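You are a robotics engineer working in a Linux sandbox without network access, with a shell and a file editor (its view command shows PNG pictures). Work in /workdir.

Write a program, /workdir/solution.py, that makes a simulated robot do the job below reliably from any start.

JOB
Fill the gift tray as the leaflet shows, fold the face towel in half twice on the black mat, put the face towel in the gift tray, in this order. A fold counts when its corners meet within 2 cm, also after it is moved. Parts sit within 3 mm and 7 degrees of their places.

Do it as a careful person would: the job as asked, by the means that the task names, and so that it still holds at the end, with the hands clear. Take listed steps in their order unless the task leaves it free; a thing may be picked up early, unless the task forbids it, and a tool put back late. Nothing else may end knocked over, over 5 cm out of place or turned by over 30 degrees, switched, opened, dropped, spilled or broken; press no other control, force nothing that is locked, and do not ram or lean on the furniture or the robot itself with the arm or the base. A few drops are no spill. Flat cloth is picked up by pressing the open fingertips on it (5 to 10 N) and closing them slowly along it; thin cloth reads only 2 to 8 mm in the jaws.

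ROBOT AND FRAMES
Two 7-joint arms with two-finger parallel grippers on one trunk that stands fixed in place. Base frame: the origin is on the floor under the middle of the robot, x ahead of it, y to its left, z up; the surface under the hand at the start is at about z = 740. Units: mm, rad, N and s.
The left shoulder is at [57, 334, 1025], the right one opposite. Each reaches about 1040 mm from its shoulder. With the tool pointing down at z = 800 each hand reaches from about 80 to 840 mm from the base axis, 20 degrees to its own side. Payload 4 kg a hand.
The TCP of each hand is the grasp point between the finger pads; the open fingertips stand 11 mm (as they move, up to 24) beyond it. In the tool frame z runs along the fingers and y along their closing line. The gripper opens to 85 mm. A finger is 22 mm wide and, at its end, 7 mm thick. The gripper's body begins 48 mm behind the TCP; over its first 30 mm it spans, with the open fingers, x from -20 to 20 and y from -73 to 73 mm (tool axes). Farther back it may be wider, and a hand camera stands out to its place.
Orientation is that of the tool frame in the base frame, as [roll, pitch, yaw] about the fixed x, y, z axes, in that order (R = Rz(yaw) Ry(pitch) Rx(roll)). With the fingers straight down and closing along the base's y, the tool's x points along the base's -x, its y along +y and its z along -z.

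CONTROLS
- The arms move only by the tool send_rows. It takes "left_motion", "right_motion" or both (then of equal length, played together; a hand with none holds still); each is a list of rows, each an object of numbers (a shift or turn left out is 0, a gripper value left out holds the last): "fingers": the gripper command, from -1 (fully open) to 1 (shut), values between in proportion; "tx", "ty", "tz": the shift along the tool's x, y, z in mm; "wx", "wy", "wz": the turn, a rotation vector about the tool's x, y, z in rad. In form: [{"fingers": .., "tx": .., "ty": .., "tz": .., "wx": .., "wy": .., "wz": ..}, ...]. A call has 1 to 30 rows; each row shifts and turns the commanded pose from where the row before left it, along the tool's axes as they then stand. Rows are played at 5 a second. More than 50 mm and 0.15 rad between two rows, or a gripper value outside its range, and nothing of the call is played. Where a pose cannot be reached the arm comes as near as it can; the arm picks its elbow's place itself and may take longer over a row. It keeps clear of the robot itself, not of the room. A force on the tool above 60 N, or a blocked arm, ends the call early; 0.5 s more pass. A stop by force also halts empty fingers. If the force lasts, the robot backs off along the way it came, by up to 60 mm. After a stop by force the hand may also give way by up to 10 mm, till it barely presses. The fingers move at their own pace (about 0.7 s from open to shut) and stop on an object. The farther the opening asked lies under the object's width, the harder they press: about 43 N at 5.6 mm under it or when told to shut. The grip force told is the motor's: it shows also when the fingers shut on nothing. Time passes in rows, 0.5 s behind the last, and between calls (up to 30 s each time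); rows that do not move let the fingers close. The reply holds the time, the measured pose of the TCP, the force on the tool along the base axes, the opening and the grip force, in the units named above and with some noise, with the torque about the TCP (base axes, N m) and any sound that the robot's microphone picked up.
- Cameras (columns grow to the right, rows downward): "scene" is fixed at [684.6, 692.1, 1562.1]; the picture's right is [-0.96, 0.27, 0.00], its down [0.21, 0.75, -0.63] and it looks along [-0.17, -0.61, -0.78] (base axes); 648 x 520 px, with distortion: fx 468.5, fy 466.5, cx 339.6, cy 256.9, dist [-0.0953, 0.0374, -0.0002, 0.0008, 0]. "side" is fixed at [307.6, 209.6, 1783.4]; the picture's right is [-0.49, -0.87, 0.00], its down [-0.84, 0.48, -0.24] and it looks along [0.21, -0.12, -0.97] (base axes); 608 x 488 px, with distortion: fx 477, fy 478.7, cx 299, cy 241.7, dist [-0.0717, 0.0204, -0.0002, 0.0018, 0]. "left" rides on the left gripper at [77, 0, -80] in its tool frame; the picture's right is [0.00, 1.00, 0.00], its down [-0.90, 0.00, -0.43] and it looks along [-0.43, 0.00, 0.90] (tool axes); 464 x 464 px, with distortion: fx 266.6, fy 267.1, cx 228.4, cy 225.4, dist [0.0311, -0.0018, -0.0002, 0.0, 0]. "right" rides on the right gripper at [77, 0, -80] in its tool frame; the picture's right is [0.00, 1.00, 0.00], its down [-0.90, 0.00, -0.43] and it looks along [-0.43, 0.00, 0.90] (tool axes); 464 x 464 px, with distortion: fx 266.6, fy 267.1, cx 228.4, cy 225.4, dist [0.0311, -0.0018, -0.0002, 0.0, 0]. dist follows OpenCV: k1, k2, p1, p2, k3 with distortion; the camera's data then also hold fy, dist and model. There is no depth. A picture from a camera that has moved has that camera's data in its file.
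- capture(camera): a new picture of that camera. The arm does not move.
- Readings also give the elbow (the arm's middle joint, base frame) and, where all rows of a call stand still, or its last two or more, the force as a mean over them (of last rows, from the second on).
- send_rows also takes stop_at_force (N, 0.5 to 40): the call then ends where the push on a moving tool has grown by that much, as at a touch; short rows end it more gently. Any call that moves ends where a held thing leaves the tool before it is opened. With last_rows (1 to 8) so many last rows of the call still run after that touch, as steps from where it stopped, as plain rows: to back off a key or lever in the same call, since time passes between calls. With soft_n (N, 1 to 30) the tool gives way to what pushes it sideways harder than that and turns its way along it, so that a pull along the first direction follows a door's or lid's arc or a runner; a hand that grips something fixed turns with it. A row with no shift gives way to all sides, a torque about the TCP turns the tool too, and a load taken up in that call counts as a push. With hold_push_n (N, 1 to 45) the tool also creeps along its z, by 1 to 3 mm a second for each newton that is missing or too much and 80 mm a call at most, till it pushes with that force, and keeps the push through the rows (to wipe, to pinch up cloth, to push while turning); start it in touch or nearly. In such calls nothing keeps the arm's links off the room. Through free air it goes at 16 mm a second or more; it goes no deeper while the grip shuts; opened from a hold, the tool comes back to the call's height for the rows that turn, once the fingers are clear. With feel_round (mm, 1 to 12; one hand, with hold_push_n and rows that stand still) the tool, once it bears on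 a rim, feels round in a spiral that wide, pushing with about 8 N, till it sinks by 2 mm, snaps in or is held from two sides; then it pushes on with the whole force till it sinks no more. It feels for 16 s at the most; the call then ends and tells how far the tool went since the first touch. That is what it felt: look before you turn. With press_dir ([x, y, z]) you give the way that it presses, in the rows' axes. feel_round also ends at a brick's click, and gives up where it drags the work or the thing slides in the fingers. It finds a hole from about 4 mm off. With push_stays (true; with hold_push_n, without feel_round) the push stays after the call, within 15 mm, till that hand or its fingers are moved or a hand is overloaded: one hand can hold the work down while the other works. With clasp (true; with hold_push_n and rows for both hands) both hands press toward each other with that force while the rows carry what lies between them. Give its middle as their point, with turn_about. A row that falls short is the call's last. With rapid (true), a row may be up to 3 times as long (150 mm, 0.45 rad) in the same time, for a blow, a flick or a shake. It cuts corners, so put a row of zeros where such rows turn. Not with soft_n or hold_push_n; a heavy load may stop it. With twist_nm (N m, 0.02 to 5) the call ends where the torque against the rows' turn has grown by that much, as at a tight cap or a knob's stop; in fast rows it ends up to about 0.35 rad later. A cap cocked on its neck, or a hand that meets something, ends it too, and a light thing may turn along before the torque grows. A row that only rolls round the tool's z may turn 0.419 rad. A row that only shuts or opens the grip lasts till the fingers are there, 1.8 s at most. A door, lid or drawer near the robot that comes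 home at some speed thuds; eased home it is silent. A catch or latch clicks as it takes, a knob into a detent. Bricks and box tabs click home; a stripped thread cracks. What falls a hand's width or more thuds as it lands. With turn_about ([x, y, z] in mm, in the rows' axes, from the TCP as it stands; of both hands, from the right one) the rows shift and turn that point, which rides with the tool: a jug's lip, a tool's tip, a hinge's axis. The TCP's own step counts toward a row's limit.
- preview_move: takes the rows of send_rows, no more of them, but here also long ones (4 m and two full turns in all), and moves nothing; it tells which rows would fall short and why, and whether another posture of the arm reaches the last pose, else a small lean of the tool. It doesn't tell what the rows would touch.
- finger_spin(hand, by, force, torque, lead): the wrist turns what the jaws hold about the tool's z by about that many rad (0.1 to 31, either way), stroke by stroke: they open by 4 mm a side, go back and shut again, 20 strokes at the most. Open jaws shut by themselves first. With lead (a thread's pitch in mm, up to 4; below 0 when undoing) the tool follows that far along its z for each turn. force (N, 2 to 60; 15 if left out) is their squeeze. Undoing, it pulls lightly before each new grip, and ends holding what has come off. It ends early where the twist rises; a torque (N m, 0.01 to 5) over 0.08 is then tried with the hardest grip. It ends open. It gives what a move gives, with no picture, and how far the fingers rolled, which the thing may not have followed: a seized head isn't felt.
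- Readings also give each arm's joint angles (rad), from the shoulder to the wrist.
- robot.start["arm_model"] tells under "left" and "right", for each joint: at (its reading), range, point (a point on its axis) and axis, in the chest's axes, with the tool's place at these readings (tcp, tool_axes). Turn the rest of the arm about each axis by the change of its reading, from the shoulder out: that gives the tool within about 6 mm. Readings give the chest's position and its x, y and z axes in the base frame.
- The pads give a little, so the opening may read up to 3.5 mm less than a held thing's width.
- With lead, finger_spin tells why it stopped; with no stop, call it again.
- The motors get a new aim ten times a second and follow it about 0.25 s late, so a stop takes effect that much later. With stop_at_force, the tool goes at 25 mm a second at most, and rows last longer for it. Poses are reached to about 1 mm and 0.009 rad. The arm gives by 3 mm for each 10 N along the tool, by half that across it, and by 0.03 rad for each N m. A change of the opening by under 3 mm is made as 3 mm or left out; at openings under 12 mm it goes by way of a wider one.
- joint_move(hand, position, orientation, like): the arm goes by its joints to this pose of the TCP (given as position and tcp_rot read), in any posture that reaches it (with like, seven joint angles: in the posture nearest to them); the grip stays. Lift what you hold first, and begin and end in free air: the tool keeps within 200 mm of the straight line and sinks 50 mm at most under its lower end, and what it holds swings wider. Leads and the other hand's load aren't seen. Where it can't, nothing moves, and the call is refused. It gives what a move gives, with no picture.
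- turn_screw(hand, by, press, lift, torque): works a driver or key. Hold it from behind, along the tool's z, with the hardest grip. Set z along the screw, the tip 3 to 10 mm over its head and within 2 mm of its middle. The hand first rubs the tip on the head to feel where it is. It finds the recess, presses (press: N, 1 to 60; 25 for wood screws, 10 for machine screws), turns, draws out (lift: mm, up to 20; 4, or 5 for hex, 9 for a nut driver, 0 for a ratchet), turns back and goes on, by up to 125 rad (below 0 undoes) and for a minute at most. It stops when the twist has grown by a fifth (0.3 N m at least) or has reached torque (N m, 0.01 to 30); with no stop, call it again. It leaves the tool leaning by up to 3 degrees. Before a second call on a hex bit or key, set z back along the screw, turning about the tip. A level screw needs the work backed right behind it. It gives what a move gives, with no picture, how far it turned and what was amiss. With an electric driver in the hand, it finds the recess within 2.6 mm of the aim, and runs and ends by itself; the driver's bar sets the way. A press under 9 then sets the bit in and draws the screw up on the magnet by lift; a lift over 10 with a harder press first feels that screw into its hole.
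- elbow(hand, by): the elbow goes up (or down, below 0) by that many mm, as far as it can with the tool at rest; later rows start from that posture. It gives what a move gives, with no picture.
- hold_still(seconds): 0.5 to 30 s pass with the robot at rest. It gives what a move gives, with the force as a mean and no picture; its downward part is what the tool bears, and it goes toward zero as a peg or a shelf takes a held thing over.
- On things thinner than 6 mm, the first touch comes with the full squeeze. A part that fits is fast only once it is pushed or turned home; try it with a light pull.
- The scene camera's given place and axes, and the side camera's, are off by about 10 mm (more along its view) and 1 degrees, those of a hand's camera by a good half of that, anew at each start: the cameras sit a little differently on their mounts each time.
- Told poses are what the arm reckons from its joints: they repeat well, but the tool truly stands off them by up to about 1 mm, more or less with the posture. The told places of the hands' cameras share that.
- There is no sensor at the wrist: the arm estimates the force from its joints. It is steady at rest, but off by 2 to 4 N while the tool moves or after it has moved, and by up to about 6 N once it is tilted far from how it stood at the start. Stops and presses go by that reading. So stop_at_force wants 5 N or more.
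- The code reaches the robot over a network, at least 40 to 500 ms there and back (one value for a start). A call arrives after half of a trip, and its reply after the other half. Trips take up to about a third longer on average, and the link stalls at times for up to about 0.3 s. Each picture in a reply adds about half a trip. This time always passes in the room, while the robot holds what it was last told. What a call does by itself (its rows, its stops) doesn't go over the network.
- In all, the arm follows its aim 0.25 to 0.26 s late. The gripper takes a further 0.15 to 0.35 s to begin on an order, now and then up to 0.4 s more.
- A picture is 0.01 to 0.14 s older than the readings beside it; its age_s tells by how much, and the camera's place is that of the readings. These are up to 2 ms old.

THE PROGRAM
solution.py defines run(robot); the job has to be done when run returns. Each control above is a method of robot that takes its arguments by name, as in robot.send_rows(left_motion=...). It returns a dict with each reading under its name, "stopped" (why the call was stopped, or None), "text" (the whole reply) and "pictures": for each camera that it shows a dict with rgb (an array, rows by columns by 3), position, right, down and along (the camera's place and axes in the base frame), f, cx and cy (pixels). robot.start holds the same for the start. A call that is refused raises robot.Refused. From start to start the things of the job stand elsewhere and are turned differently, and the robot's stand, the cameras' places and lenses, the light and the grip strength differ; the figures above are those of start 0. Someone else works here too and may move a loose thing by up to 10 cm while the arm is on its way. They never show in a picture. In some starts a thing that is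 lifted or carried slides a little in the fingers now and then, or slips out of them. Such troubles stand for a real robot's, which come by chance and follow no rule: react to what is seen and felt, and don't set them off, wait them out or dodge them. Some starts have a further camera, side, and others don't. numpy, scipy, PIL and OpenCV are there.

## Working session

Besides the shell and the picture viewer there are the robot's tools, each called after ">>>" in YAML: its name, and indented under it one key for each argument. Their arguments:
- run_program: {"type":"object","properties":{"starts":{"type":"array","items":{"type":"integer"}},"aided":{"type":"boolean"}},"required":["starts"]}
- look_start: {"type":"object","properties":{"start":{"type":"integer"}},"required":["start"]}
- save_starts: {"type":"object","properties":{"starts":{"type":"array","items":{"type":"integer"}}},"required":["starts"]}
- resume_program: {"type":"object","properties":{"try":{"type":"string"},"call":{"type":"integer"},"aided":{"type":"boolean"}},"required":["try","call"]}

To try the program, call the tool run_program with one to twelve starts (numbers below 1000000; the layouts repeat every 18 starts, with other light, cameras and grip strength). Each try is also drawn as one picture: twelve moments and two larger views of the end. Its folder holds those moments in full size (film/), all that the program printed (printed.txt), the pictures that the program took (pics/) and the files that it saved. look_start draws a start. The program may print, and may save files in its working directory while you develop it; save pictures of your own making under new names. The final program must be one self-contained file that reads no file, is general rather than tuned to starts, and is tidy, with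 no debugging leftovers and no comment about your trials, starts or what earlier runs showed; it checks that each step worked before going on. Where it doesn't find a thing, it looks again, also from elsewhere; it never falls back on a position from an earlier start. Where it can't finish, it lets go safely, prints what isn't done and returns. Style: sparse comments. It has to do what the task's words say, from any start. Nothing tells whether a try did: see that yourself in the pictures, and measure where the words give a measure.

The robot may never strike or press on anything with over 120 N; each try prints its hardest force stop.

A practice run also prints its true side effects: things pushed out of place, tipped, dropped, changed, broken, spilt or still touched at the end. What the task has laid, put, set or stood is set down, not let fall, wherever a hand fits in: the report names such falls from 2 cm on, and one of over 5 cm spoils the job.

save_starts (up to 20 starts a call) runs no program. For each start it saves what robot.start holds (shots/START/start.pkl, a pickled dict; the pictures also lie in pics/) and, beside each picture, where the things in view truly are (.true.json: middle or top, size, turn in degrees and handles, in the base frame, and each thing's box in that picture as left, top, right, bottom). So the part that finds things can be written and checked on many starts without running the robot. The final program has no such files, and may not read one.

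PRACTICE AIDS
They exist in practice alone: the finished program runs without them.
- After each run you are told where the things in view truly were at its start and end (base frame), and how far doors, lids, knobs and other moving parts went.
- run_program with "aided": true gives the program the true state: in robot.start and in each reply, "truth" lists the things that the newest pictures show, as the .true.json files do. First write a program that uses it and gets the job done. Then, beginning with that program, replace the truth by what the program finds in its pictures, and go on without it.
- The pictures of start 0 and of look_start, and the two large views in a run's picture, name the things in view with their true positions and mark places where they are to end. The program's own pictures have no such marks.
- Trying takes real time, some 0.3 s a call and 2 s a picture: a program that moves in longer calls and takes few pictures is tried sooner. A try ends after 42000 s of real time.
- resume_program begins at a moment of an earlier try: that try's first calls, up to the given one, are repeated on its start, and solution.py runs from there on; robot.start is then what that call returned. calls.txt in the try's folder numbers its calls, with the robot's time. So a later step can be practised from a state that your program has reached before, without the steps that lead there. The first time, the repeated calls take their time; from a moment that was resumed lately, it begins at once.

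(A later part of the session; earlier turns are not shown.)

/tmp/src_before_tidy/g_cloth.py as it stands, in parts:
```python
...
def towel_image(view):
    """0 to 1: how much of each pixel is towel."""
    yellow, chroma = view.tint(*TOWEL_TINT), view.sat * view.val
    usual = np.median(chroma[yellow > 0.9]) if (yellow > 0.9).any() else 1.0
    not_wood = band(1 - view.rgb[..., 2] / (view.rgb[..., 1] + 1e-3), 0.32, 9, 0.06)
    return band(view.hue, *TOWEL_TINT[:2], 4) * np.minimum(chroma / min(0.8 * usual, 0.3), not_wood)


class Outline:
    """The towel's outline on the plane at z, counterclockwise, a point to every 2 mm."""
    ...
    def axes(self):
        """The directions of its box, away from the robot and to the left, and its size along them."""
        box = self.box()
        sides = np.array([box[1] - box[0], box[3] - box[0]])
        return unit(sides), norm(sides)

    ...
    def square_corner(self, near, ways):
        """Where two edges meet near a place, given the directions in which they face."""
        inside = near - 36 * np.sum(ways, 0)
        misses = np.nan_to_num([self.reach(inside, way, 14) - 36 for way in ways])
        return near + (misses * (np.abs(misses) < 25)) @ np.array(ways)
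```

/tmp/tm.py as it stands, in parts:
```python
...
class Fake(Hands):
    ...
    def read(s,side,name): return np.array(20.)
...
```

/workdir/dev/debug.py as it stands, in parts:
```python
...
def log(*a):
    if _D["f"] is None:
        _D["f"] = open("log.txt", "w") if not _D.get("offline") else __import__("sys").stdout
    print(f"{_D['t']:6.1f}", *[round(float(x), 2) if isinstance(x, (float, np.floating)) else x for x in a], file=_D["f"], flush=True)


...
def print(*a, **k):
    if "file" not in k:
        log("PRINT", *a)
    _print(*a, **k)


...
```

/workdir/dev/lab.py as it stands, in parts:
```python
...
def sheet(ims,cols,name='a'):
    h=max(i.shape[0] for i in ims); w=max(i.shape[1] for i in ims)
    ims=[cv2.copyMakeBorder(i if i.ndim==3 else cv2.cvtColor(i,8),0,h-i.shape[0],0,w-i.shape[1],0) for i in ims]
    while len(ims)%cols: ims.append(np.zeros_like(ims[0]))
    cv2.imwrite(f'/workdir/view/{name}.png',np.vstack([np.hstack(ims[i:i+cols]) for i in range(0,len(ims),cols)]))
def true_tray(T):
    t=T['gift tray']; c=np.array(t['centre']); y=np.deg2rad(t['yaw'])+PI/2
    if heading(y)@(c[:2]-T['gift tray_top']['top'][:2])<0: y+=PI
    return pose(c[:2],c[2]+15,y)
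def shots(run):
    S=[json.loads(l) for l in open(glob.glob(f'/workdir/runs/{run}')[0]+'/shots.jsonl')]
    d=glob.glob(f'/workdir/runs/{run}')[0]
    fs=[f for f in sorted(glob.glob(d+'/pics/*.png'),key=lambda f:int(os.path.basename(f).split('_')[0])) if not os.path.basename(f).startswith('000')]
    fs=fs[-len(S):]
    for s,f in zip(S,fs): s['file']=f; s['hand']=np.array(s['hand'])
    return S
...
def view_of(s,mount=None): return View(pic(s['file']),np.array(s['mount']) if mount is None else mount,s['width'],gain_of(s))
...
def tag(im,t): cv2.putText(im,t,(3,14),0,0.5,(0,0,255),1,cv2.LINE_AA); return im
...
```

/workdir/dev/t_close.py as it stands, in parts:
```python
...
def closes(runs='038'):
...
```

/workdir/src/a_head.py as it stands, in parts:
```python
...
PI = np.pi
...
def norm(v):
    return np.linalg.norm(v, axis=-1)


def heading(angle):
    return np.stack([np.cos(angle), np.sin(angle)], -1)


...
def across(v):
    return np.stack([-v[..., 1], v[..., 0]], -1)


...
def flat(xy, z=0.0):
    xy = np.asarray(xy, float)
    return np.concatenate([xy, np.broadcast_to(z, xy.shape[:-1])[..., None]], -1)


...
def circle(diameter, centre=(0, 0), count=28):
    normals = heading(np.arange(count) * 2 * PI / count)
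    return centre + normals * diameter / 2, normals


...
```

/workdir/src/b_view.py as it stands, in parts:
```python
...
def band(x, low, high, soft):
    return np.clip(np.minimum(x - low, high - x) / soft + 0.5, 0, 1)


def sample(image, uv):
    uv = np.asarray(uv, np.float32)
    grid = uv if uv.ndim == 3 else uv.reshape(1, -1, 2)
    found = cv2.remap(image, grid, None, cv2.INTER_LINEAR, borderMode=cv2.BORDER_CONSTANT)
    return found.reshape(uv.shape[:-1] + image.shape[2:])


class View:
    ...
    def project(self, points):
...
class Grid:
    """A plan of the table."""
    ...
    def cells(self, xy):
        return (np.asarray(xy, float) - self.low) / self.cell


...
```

View /workdir/view/a.png

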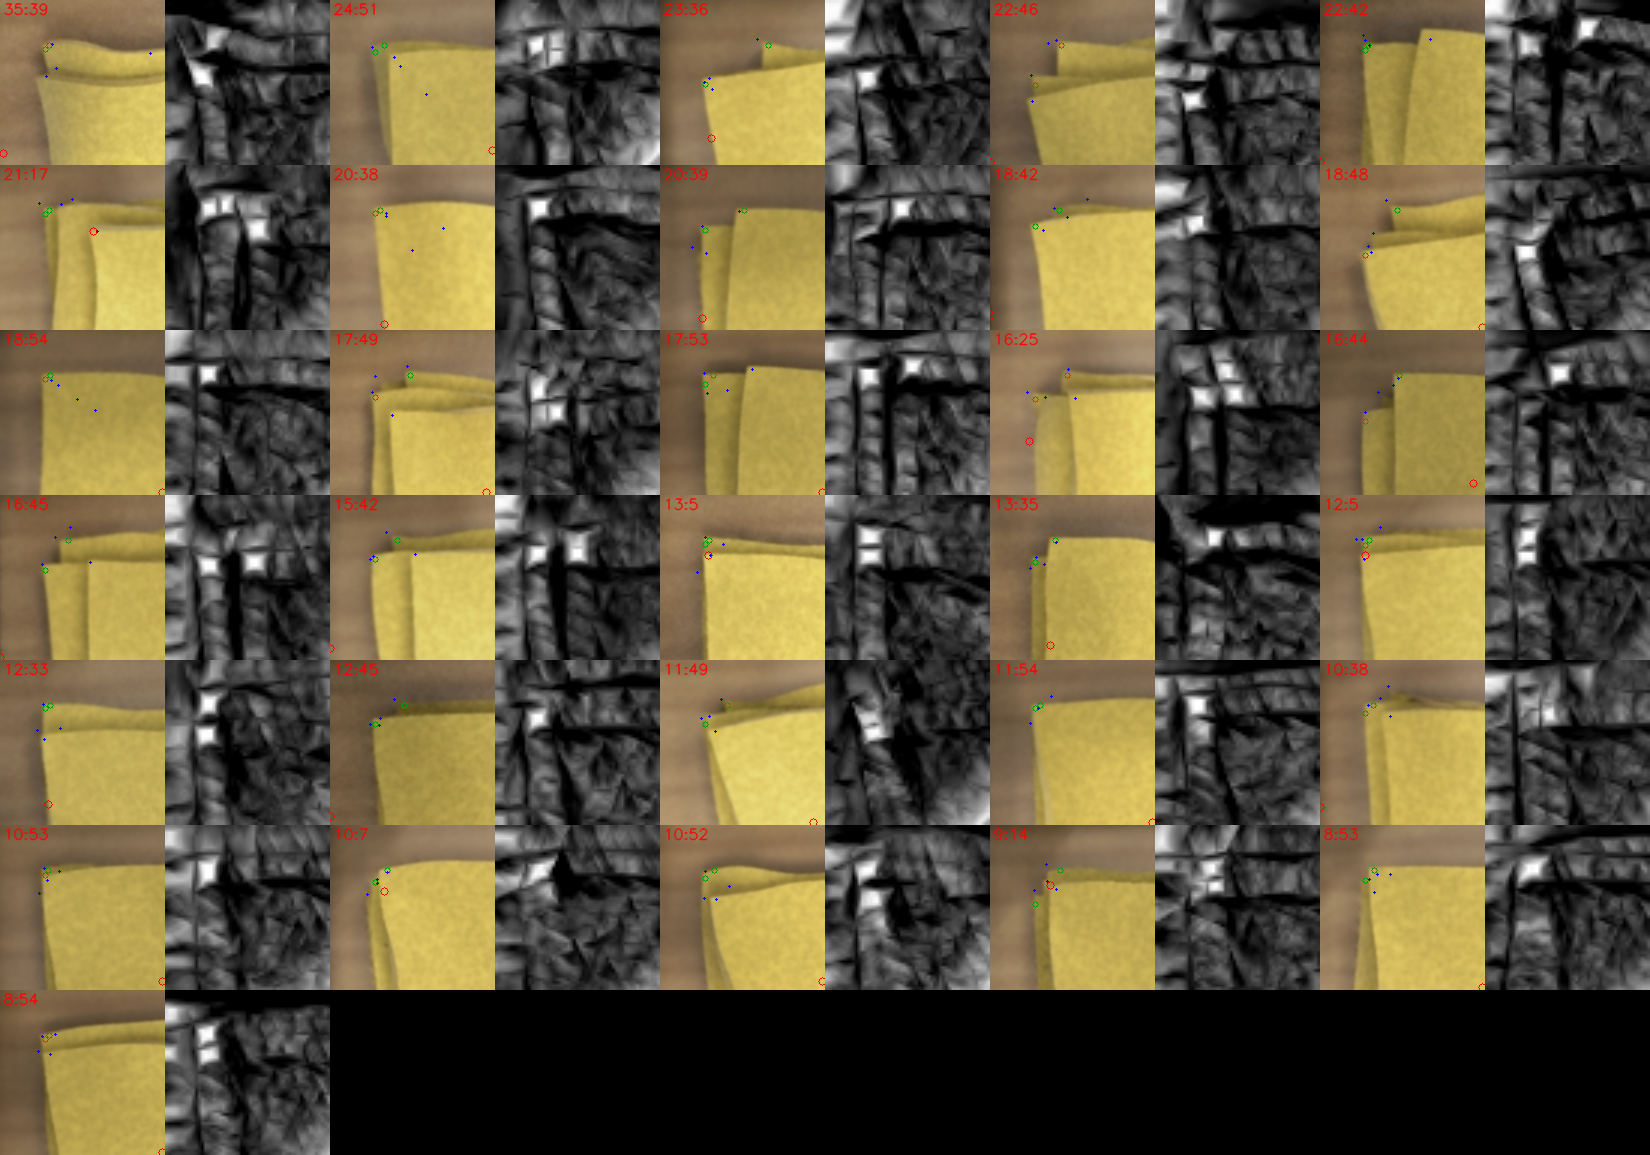

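```bash
cd /workdir; cat > dev/t_top.py <<'E'
__name__='x'
exec(open('/workdir/dev/t_close.py').read())
def steps(self, xy):
    uv=self.view.project(flat(xy,self.z))
    red,green,blue=np.moveaxis(sample(self.view.rgb,uv),-1,0)
    shade=np.log(np.maximum(green-KB*blue,0)+0.05)
    valid=cv2.erode(sample(self.view.clear,uv),np.ones((15,15)))*cv2.dilate(sample(towel_image(self.view),uv),np.ones((5,5)))>0.5
    return np.stack(np.gradient(cv2.GaussianBlur(shade,(0,0),0.8)-cv2.GaussianBlur(shade,(0,0),3))[::-1],-1)*valid[...,None]
def tips(self,ways):
    return [self.points[np.argmin(self.points@(mix@ways))] for mix in np.array([(1,0.45),(0.45,1)])]
def top_corner(self,near,ways):
    grid=Grid((-15,-15),(75,75),1.0)
    rise=steps(self,near+grid.xy@ways)
    arms=[]
    for base,sense in ((0,1),(PI/2,-1)):
        best=0
        for way in heading(base+np.linspace(-0.4,0.4,11)):
            step=np.clip(rise@across(way)*sense,-CL,CL).astype(np.float32)
            best=np.maximum(best,np.mean([sample(step,grid.cells(grid.xy[:55,:55]+run*way)) for run in range(2,RUN)],0))
        arms.append(best)
    score=np.minimum(*arms)/CL
    xy=grid.xy[:55,:55]; sm=cv2.GaussianBlur(score,(0,0),1)
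    peaks=(sm==cv2.dilate(sm,np.ones((5,5))))&(sm>TH*sm.max())
    return near+xy[peaks]@ways,score,rise
E=lambda k,d:float(os.environ.get(k,d))
CL,TH,KB,RUN=E('CL',0.015),E('TH',0.7),E('KB',0.5),int(E('RUN',22))
if len(sys.argv)>1:
  ims=[]
  for run,t,got,rel,mx in sorted(closes(sys.argv[1]),key=lambda c:-c[4]):
    s=got[int(sys.argv[2])]; v=view_of(s); T=true_tray(s['truth']); C=np.array(s['truth']['face towel']['own_corners']); C=C[np.argsort(C[:,2])]
    o=Outline(v,T[:2],764); ways=np.array([heading(T[3]),-across(heading(T[3]))]); o.points=o.points[o.seen]
    tp=np.array(tips(o,ways)); near=(tp@ways.T).min(0)@ways
    top,score,rise=top_corner(o,near,ways)
    P=np.vstack([tp,top]); est=norm(P[:,None]-P).max()
    print(f'{mx}:{est:.0f} e{norm(top-C[3,:2]).min():.0f}',end=' | ')
    g=Grid((-15,-15),(40,40),1/3); im=(np.clip(sample(v.rgb,v.project(flat(near+g.xy@ways,764)))[...,::-1],0,1)*255).astype(np.uint8).copy()
    px=lambda p:tuple(np.round(g.cells((p-near)@ways.T)).astype(int))
    for p in tp: cv2.circle(im,px(p),3,(0,160,0),1)
    for p in top: cv2.circle(im,px(p),4,(0,0,255),1)
    for p in C: cv2.circle(im,px(p[:2]),1,(255,0,0),-1)
    ims+=[tag(im,f'{mx}:{est:.0f}'),cv2.resize((np.clip(score,0,1)*255).astype(np.uint8),im.shape[:2])]
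  sheet(ims,10)
E
for e in "KB=0.5" "KB=0.8 CL=0.02" "KB=0.5 TH=0.62 CL=0.02"; do echo $e; env $e python dev/t_top.py 038 1; echo;  done; python dev/t_top.py 041 3
```

```text
KB=0.5
35:13 e3 | 24:8 e2 | 23:25 e2 | 22:21 e2 | 22:22 e6 | 21:19 e1 | 20:3 e5 | 20:15 e2 | 18:11 e5 | 18:19 e4 | 18:3 e4 | 17:14 e1 | 17:15 e2 | 16:13 e3 | 16:19 e2 | 16:15 e1 | 15:13 e1 | 13:7 e3 | 13:10 e4 | 12:7 e1 | 12:11 e2 | 12:12 e4 | 11:11 e2 | 11:3 e2 | 10:9 e2 | 10:2 e4 | 10:6 e5 | 10:9 e3 | 9:14 e2 | 8:5 e4 | 8:7 e3 | 
KB=0.8 CL=0.02
35:13 e3 | 24:7 e5 | 23:25 e2 | 22:21 e2 | 22:22 e6 | 21:19 e1 | 20:3 e5 | 20:15 e2 | 18:11 e5 | 18:19 e4 | 18:3 e4 | 17:16 e1 | 17:16 e2 | 16:13 e3 | 16:19 e3 | 16:16 e1 | 15:13 e1 | 13:7 e3 | 13:10 e4 | 12:6 e2 | 12:11 e2 | 12:12 e4 | 11:11 e2 | 11:3 e2 | 10:9 e2 | 10:2 e4 | 10:6 e5 | 10:10 e3 | 9:14 e2 | 8:5 e5 | 8:7 e3 | 
KB=0.5 TH=0.62 CL=0.02
35:13 e3 | 24:8 e2 | 23:25 e2 | 22:21 e2 | 22:22 e6 | 21:19 e1 | 20:3 e5 | 20:17 e2 | 18:11 e5 | 18:19 e4 | 18:3 e4 | 17:15 e1 | 17:15 e2 | 16:13 e3 | 16:19 e3 | 16:18 e1 | 15:13 e1 | 13:7 e3 | 13:10 e4 | 12:7 e1 | 12:11 e2 | 12:12 e4 | 11:11 e2 | 11:3 e2 | 10:9 e2 | 10:2 e4 | 10:6 e5 | 10:9 e3 | 9:14 e2 | 8:5 e4 | 8:7 e3 | 
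99:4 e100 | 22:21 e5 | 22:27 e5 | 21:17 e4 | 21:26 e3 | 20:20 e6 | 18:20 e4 | 18:18 e21 | 17:12 e10 | 16:19 e5 | 16:18 e2 | 15:14 e6 | 14:6 e6 | 12:16 e4 | 11:12 e4 | 9:4 e1 | 5:2 e5 | 
```

```bash
cd /workdir; cat > dev/t_bot.py <<'E'
import sys
A=sys.argv[1:]; sys.argv=sys.argv[:1]
exec(open('/workdir/dev/t_top.py').read())
ims=[]
for run,t,got,rel,mx in sorted(closes(A[0]),key=lambda c:-c[4])[:int(A[2])]:
    T=true_tray(got[0]['truth']); C=np.array(got[0]['truth']['face towel']['own_corners']); C=C[np.argsort(C[:,2])]
    ways=np.array([heading(T[3]),-across(heading(T[3]))]); near=(C[:,:2]@ways.T).min(0)@ways
    g=Grid((-15,-15),(50,50),1/2.4); px=lambda p:tuple(np.round(g.cells((p-near)@ways.T)).astype(int))
    hull=1
    for k in map(int,A[1]):
        v=view_of(got[k]); uv=v.project(flat(near+g.xy@ways,T[2]-21)); rgb=sample(v.rgb,uv)
        im=(np.clip(rgb[...,::-1],0,1)*255).astype(np.uint8).copy()
        r,gr,b=np.moveaxis(rgb,-1,0); y=(2*gr-b-r)/(gr+0.02)
        hull=np.minimum(hull,band(y,0.2,9,0.3))
        for p in C: cv2.circle(im,px(p[:2]),1,(255,0,0),-1)
        cv2.circle(im,px(C[0,:2]),2,(0,0,255),-1)
        ims.append(tag(im,f'{mx}'))
    im=cv2.cvtColor((hull*255).astype(np.uint8),8)
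    for p in C: cv2.circle(im,px(p[:2]),2,(255,0,0),-1)
    cv2.circle(im,px(C[0,:2]),2,(0,0,255),-1); ims.append(im)
sheet(ims,12,A[3])
E
python dev/t_bot.py 041 12 16 b; python dev/t_bot.py 038 0 18 c; python -c "
import cv2,numpy as np
cv2.imwrite('view/a.png',np.vstack([cv2.imread('view/b.png'),cv2.imread('view/c.png')]))"
```

```text
(no output)
```

View /workdir/view/a.png

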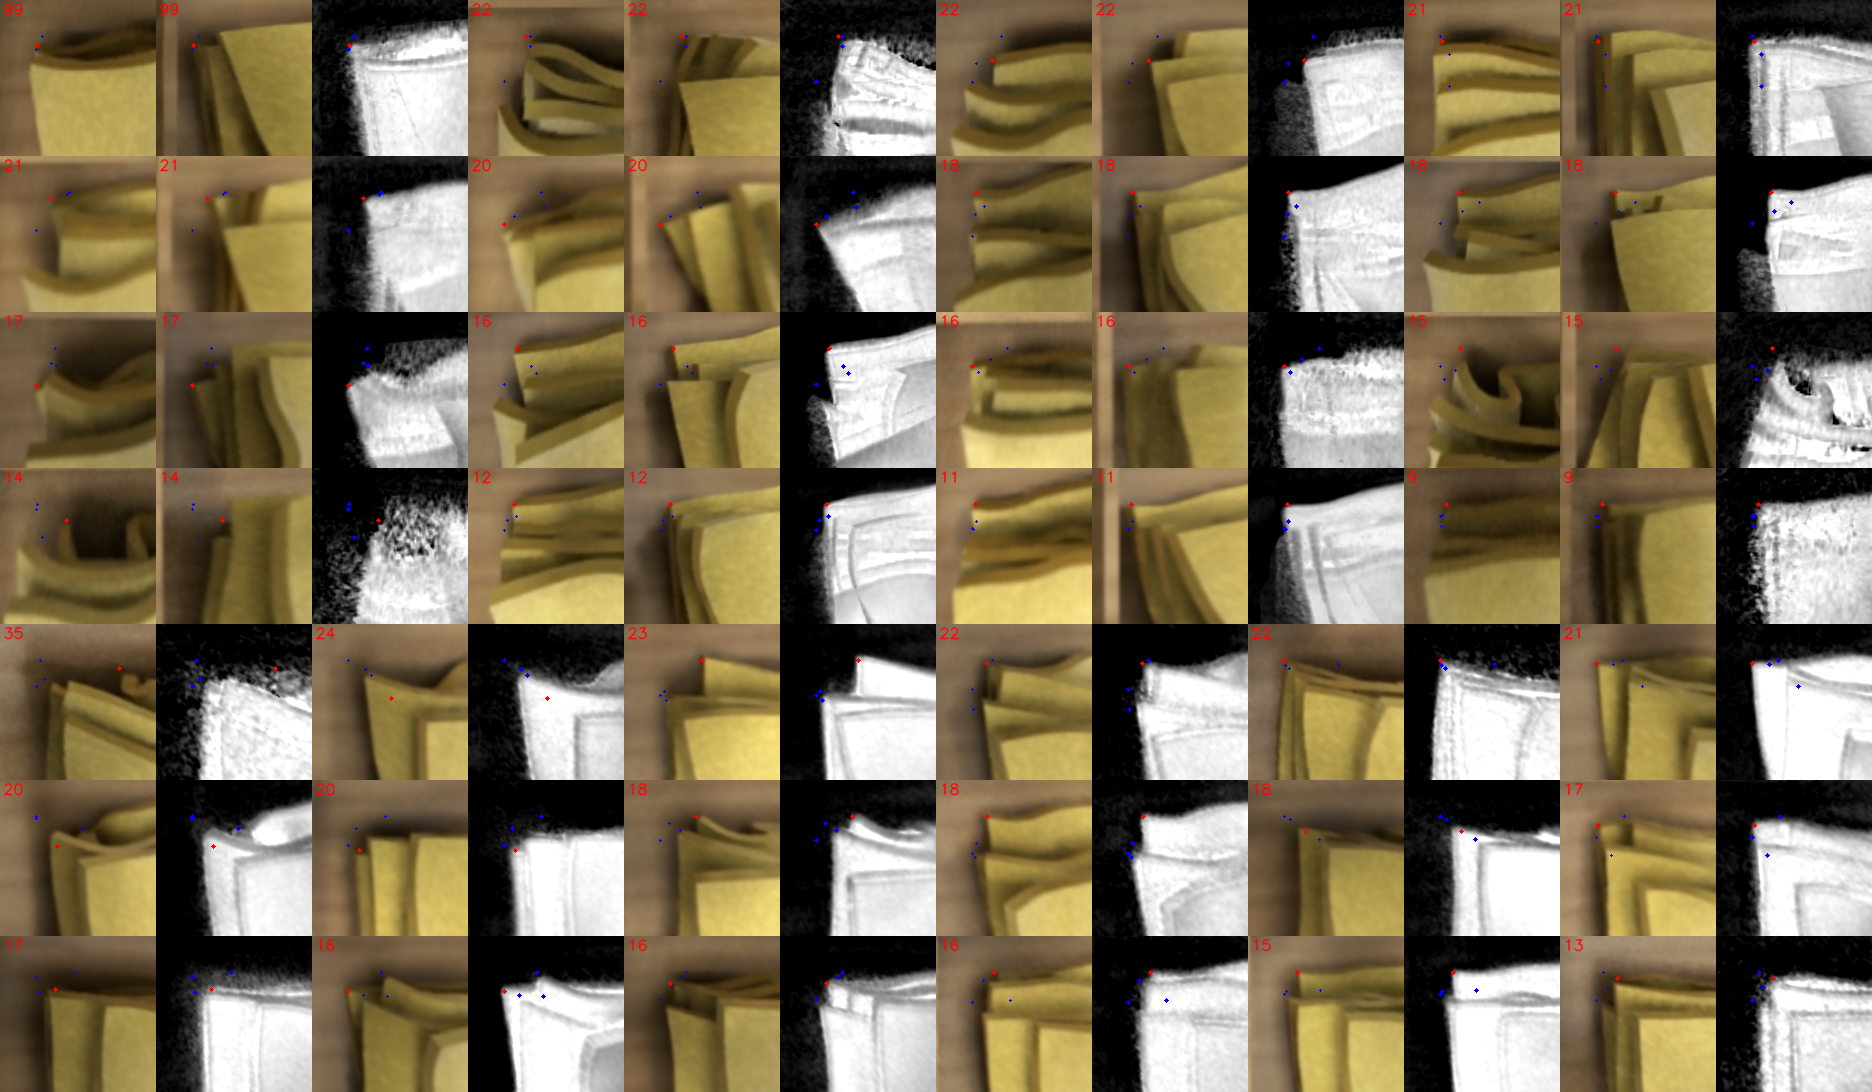

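```bash
cd /workdir; cat >> src/g_cloth.py <<'E'


class Stack:
    """The layers' corners near a place, from which `ways` run along the towel's two edges."""

    def __init__(self, place, ways):
        self.grid = Grid((-22, -22), (86, 86), 1.0)
        self.xy = place + self.grid.xy @ np.array(ways)

    def plan(self, view, z):
        """On the plane at z: the shading, where there is towel, and where the view is clear."""
        uv = view.project(flat(self.xy, z))
        red, green, blue = np.moveaxis(sample(view.rgb, uv), -1, 0)
        yellow = cv2.GaussianBlur((2 * green - red - blue) / (green + 0.02), (0, 0), 1)
        towel = yellow > 0.66 * np.median(yellow[45:80, 45:80])
        return np.log(np.maximum(green - blue / 2, 0) + 0.05), towel, sample(view.clear, uv) > 0.99

    def tips(self, views, z):
        """The outermost corners of what all the views show as towel on the plane at z."""
        cover = np.all([towel | ~clear for _, towel, clear in (self.plan(view, z) for view in views)], 0)
        patches = cv2.connectedComponents(cv2.morphologyEx(cover.astype(np.uint8), cv2.MORPH_OPEN, np.ones((4, 4))))[1]
        cover = patches == patches[62, 62]
        return self.xy[cover][np.argmin(self.grid.xy[cover] @ [(1, 0.5), (0.5, 1)], 0)]

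    def corners(self, view, z):
        """The corners in a view from above: places from which two steps in the shading run."""
        shade, towel, clear = self.plan(view, z)
        valid = cv2.erode(clear.astype(np.uint8), np.ones((15, 15))) * cv2.dilate(towel.astype(np.uint8), np.ones((5, 5)))
        detail = cv2.GaussianBlur(shade, (0, 0), 0.8) - cv2.GaussianBlur(shade, (0, 0), 3)
        rise = np.stack(np.gradient(detail)[::-1], -1) * valid[..., None]

        def step(way, inward):
            steps = np.clip(rise @ inward / 0.015, -1, 1).astype(np.float32)
            return np.mean([sample(steps, self.grid.cells(self.grid.xy + run * way)) for run in range(2, 22)], 0)

        arms = [np.max([step(way, sense * across(way)) for way in heading(angle + np.linspace(-0.4, 0.4, 11))], 0)
                for angle, sense in ((0, 1), (PI / 2, -1))]
        score = cv2.GaussianBlur(np.minimum(*arms), (0, 0), 1)
        self.score = score  #D
        peaks = (score == cv2.dilate(score, np.ones((5, 5)))) & (score > 0.7 * score.max())
        return np.vstack([self.xy[peaks], self.tips([view], z)])


def diameter(points):
    return norm(points[:, None] - points).max()
E
cat > dev/t_stack.py <<'E'
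__name__='x'
exec(open('/workdir/dev/t_close.py').read())
def show(st,v,z,P,C,t):
    im=cv2.resize((np.clip(sample(v.rgb,v.project(flat(st.xy,z)))[...,::-1],0,1)*255).astype(np.uint8),None,fx=1.5,fy=1.5)
    px=lambda p:tuple((1.5*np.array(np.unravel_index(norm(st.xy-p[:2]).argmin(),st.xy.shape[:2])[::-1])).astype(int))
    for p in P: cv2.circle(im,px(p),3,(0,0,255),1)
    for p in C: cv2.circle(im,px(p),1,(255,0,0),-1)
    return [tag(im,t),cv2.resize((np.clip(st.score,0,1)*255).astype(np.uint8),im.shape[:2])]
def marks(runs,key):
    for f in sorted(glob.glob(f'/workdir/runs/{runs}_*/log.txt')):
        run=f.split('/')[-2]; S=shots(run); laid=False
        for l in open(f):
            if '   laid' in l: laid=True
            if ' STRIP ' in l: laid=False
            if key in l and not laid:
                t=float(l.split()[0]); yield run,t,[s for s in S if s['t']<=t+0.01][-1]
R=[]
mode=sys.argv[1]
for runs in sys.argv[2:]:
  if mode=='tray':
    for run,t,got,rel,mx in closes(runs):
        T=true_tray(got[0]['truth']); C=np.array(got[0]['truth']['face towel']['own_corners'])
        ways=np.array([heading(T[3]),-across(heading(T[3]))]); o=Outline(view_of(got[-1]),T[:2],758)
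        box=o.box(); st=Stack(o.square_corner(box[np.argmin(box@ways.sum(0))],-ways),ways)
        V=[view_of(s) for s in got]; top,low={'038':(1,[0]),'041':(3,[1,2])}.get(runs,(1,[0,2]))
        P=np.vstack([st.corners(V[top],T[2]-6),st.tips([V[k] for k in low],T[2]-21)])
        R.append((mx,diameter(P),show(st,V[top],T[2]-6,P,C,f'{run[-2:]} {mx}:{diameter(P):.0f}')))
  else:
    for run,t,s in marks(runs,' STRIP ' if mode=='strip' else ' PACKET '):
        v=view_of(s); C=np.array(s['truth']['face towel']['own_corners']); z=750 if mode=='strip' else 758
        o=Outline(v,s['hand'][:2],z); (back,left),_=o.axes()
        for xy,way in list(zip(o.box()[[0,3]],(left,-left)))[:2 if mode=='strip' else 1]:
            st=Stack(o.square_corner(xy,(-way,-back)),(way,back)); P=st.corners(v,z)
            c=C[np.argsort(norm(C[:,:2]-xy))[:2 if mode=='strip' else 4]]; mx=round(diameter(c[:,:2]))
            R.append((mx,diameter(P),show(st,v,z,P,c,f'{run[-2:]} {mx}:{diameter(P):.0f}')))
print(' '.join(f'{a}:{b:.0f}' for a,b,_ in sorted(R,key=lambda r:-r[0])))
sheet(sum((r[2] for r in sorted(R,key=lambda r:-abs(min(r[0],30)-min(r[1],30)))[:18]),[]),12)
E
python dev/t_stack.py tray 038; python dev/t_stack.py tray 041;  python dev/t_stack.py mat 038 041; python dev/t_stack.py strip 038 041
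```

```text
35:58 24:50 23:67 22:65 22:62 21:17 20:59 20:61 18:60 18:20 18:57 17:17 17:45 16:62 16:17 16:52 15:56 13:53 13:11 12:61 12:13 12:50 11:12 11:53 10:56 10:11 10:46 10:38 9:60 8:56 8:37
99:7 22:20 22:28 21:18 21:25 20:22 18:21 18:17 17:15 16:20 16:17 15:11 14:22 12:20 11:10 9:7 5:4
195:50 96:4 94:4 28:18 25:25 24:28 21:24 18:19 18:9 18:19 18:30 17:20 17:18 17:11 16:6 16:15 16:18 16:15 16:5 16:20 16:19 15:17 15:12 15:4 14:37 14:14 14:5 14:14 14:4 14:12 14:5 13:8 13:11 13:9 13:5 13:16 13:4 13:12 12:4 12:8 12:14 12:11 12:9 12:4 12:5 11:4 11:5 11:4 11:7 11:4 11:11 11:6 11:4 10:4 10:4 10:8 10:9 10:4 10:13 10:8 9:4 8:10 7:6 6:6
87:46 85:44 45:45 38:39 37:34 37:34 36:36 35:33 35:32 35:36 33:33 33:30 33:31 33:31 31:27 30:26 30:28 30:27 30:25 28:26 28:27 27:20 27:24 27:26 27:22 25:4 25:24 24:19 23:26 23:5 23:20 23:20 23:17 22:22 22:18 22:17 21:19 21:20 21:10 21:17 21:17 20:19 20:28 20:17 19:14 19:15 18:13 18:14 18:15 17:15 17:4 17:15 16:17 16:13 16:27 16:16 16:11 16:10 16:13 16:4 16:14 16:15 15:12 15:13 15:11 15:25 15:12 15:9 15:16 15:10 15:8 14:14 14:19 14:15 14:5 14:24 14:5 14:15 14:12 14:8 13:6 13:12 13:9 13:14 13:6 13:11 13:11 12:4 12:8 12:4 12:9 12:5 12:5 12:5 11:7 11:4 11:19 11:5 11:10 11:17 11:7 11:6 11:6 11:6 11:5 11:5 11:12 10:4 10:5 10:4 10:4 10:4 10:4 10:4 10:4 9:6 9:4 9:4 9:6 9:17 9:6 9:5 9:5 9:5 9:5 9:11 8:4 8:6 8:4 8:5 8:4 8:4 8:10 8:4 8:11 8:8 7:4 7:4 7:4 6:4 6:5 6:6 6:7 6:4 6:6 6:5 6:8 6:4 6:5 6:5 5:7 5:6 5:5 5:4 5:5 5:4 5:4 5:10 4:6 4:6 4:4 4:5 4:5 4:6 3:4 3:5 3:4 2:5 2:4 1:4 1:4 1:4
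```

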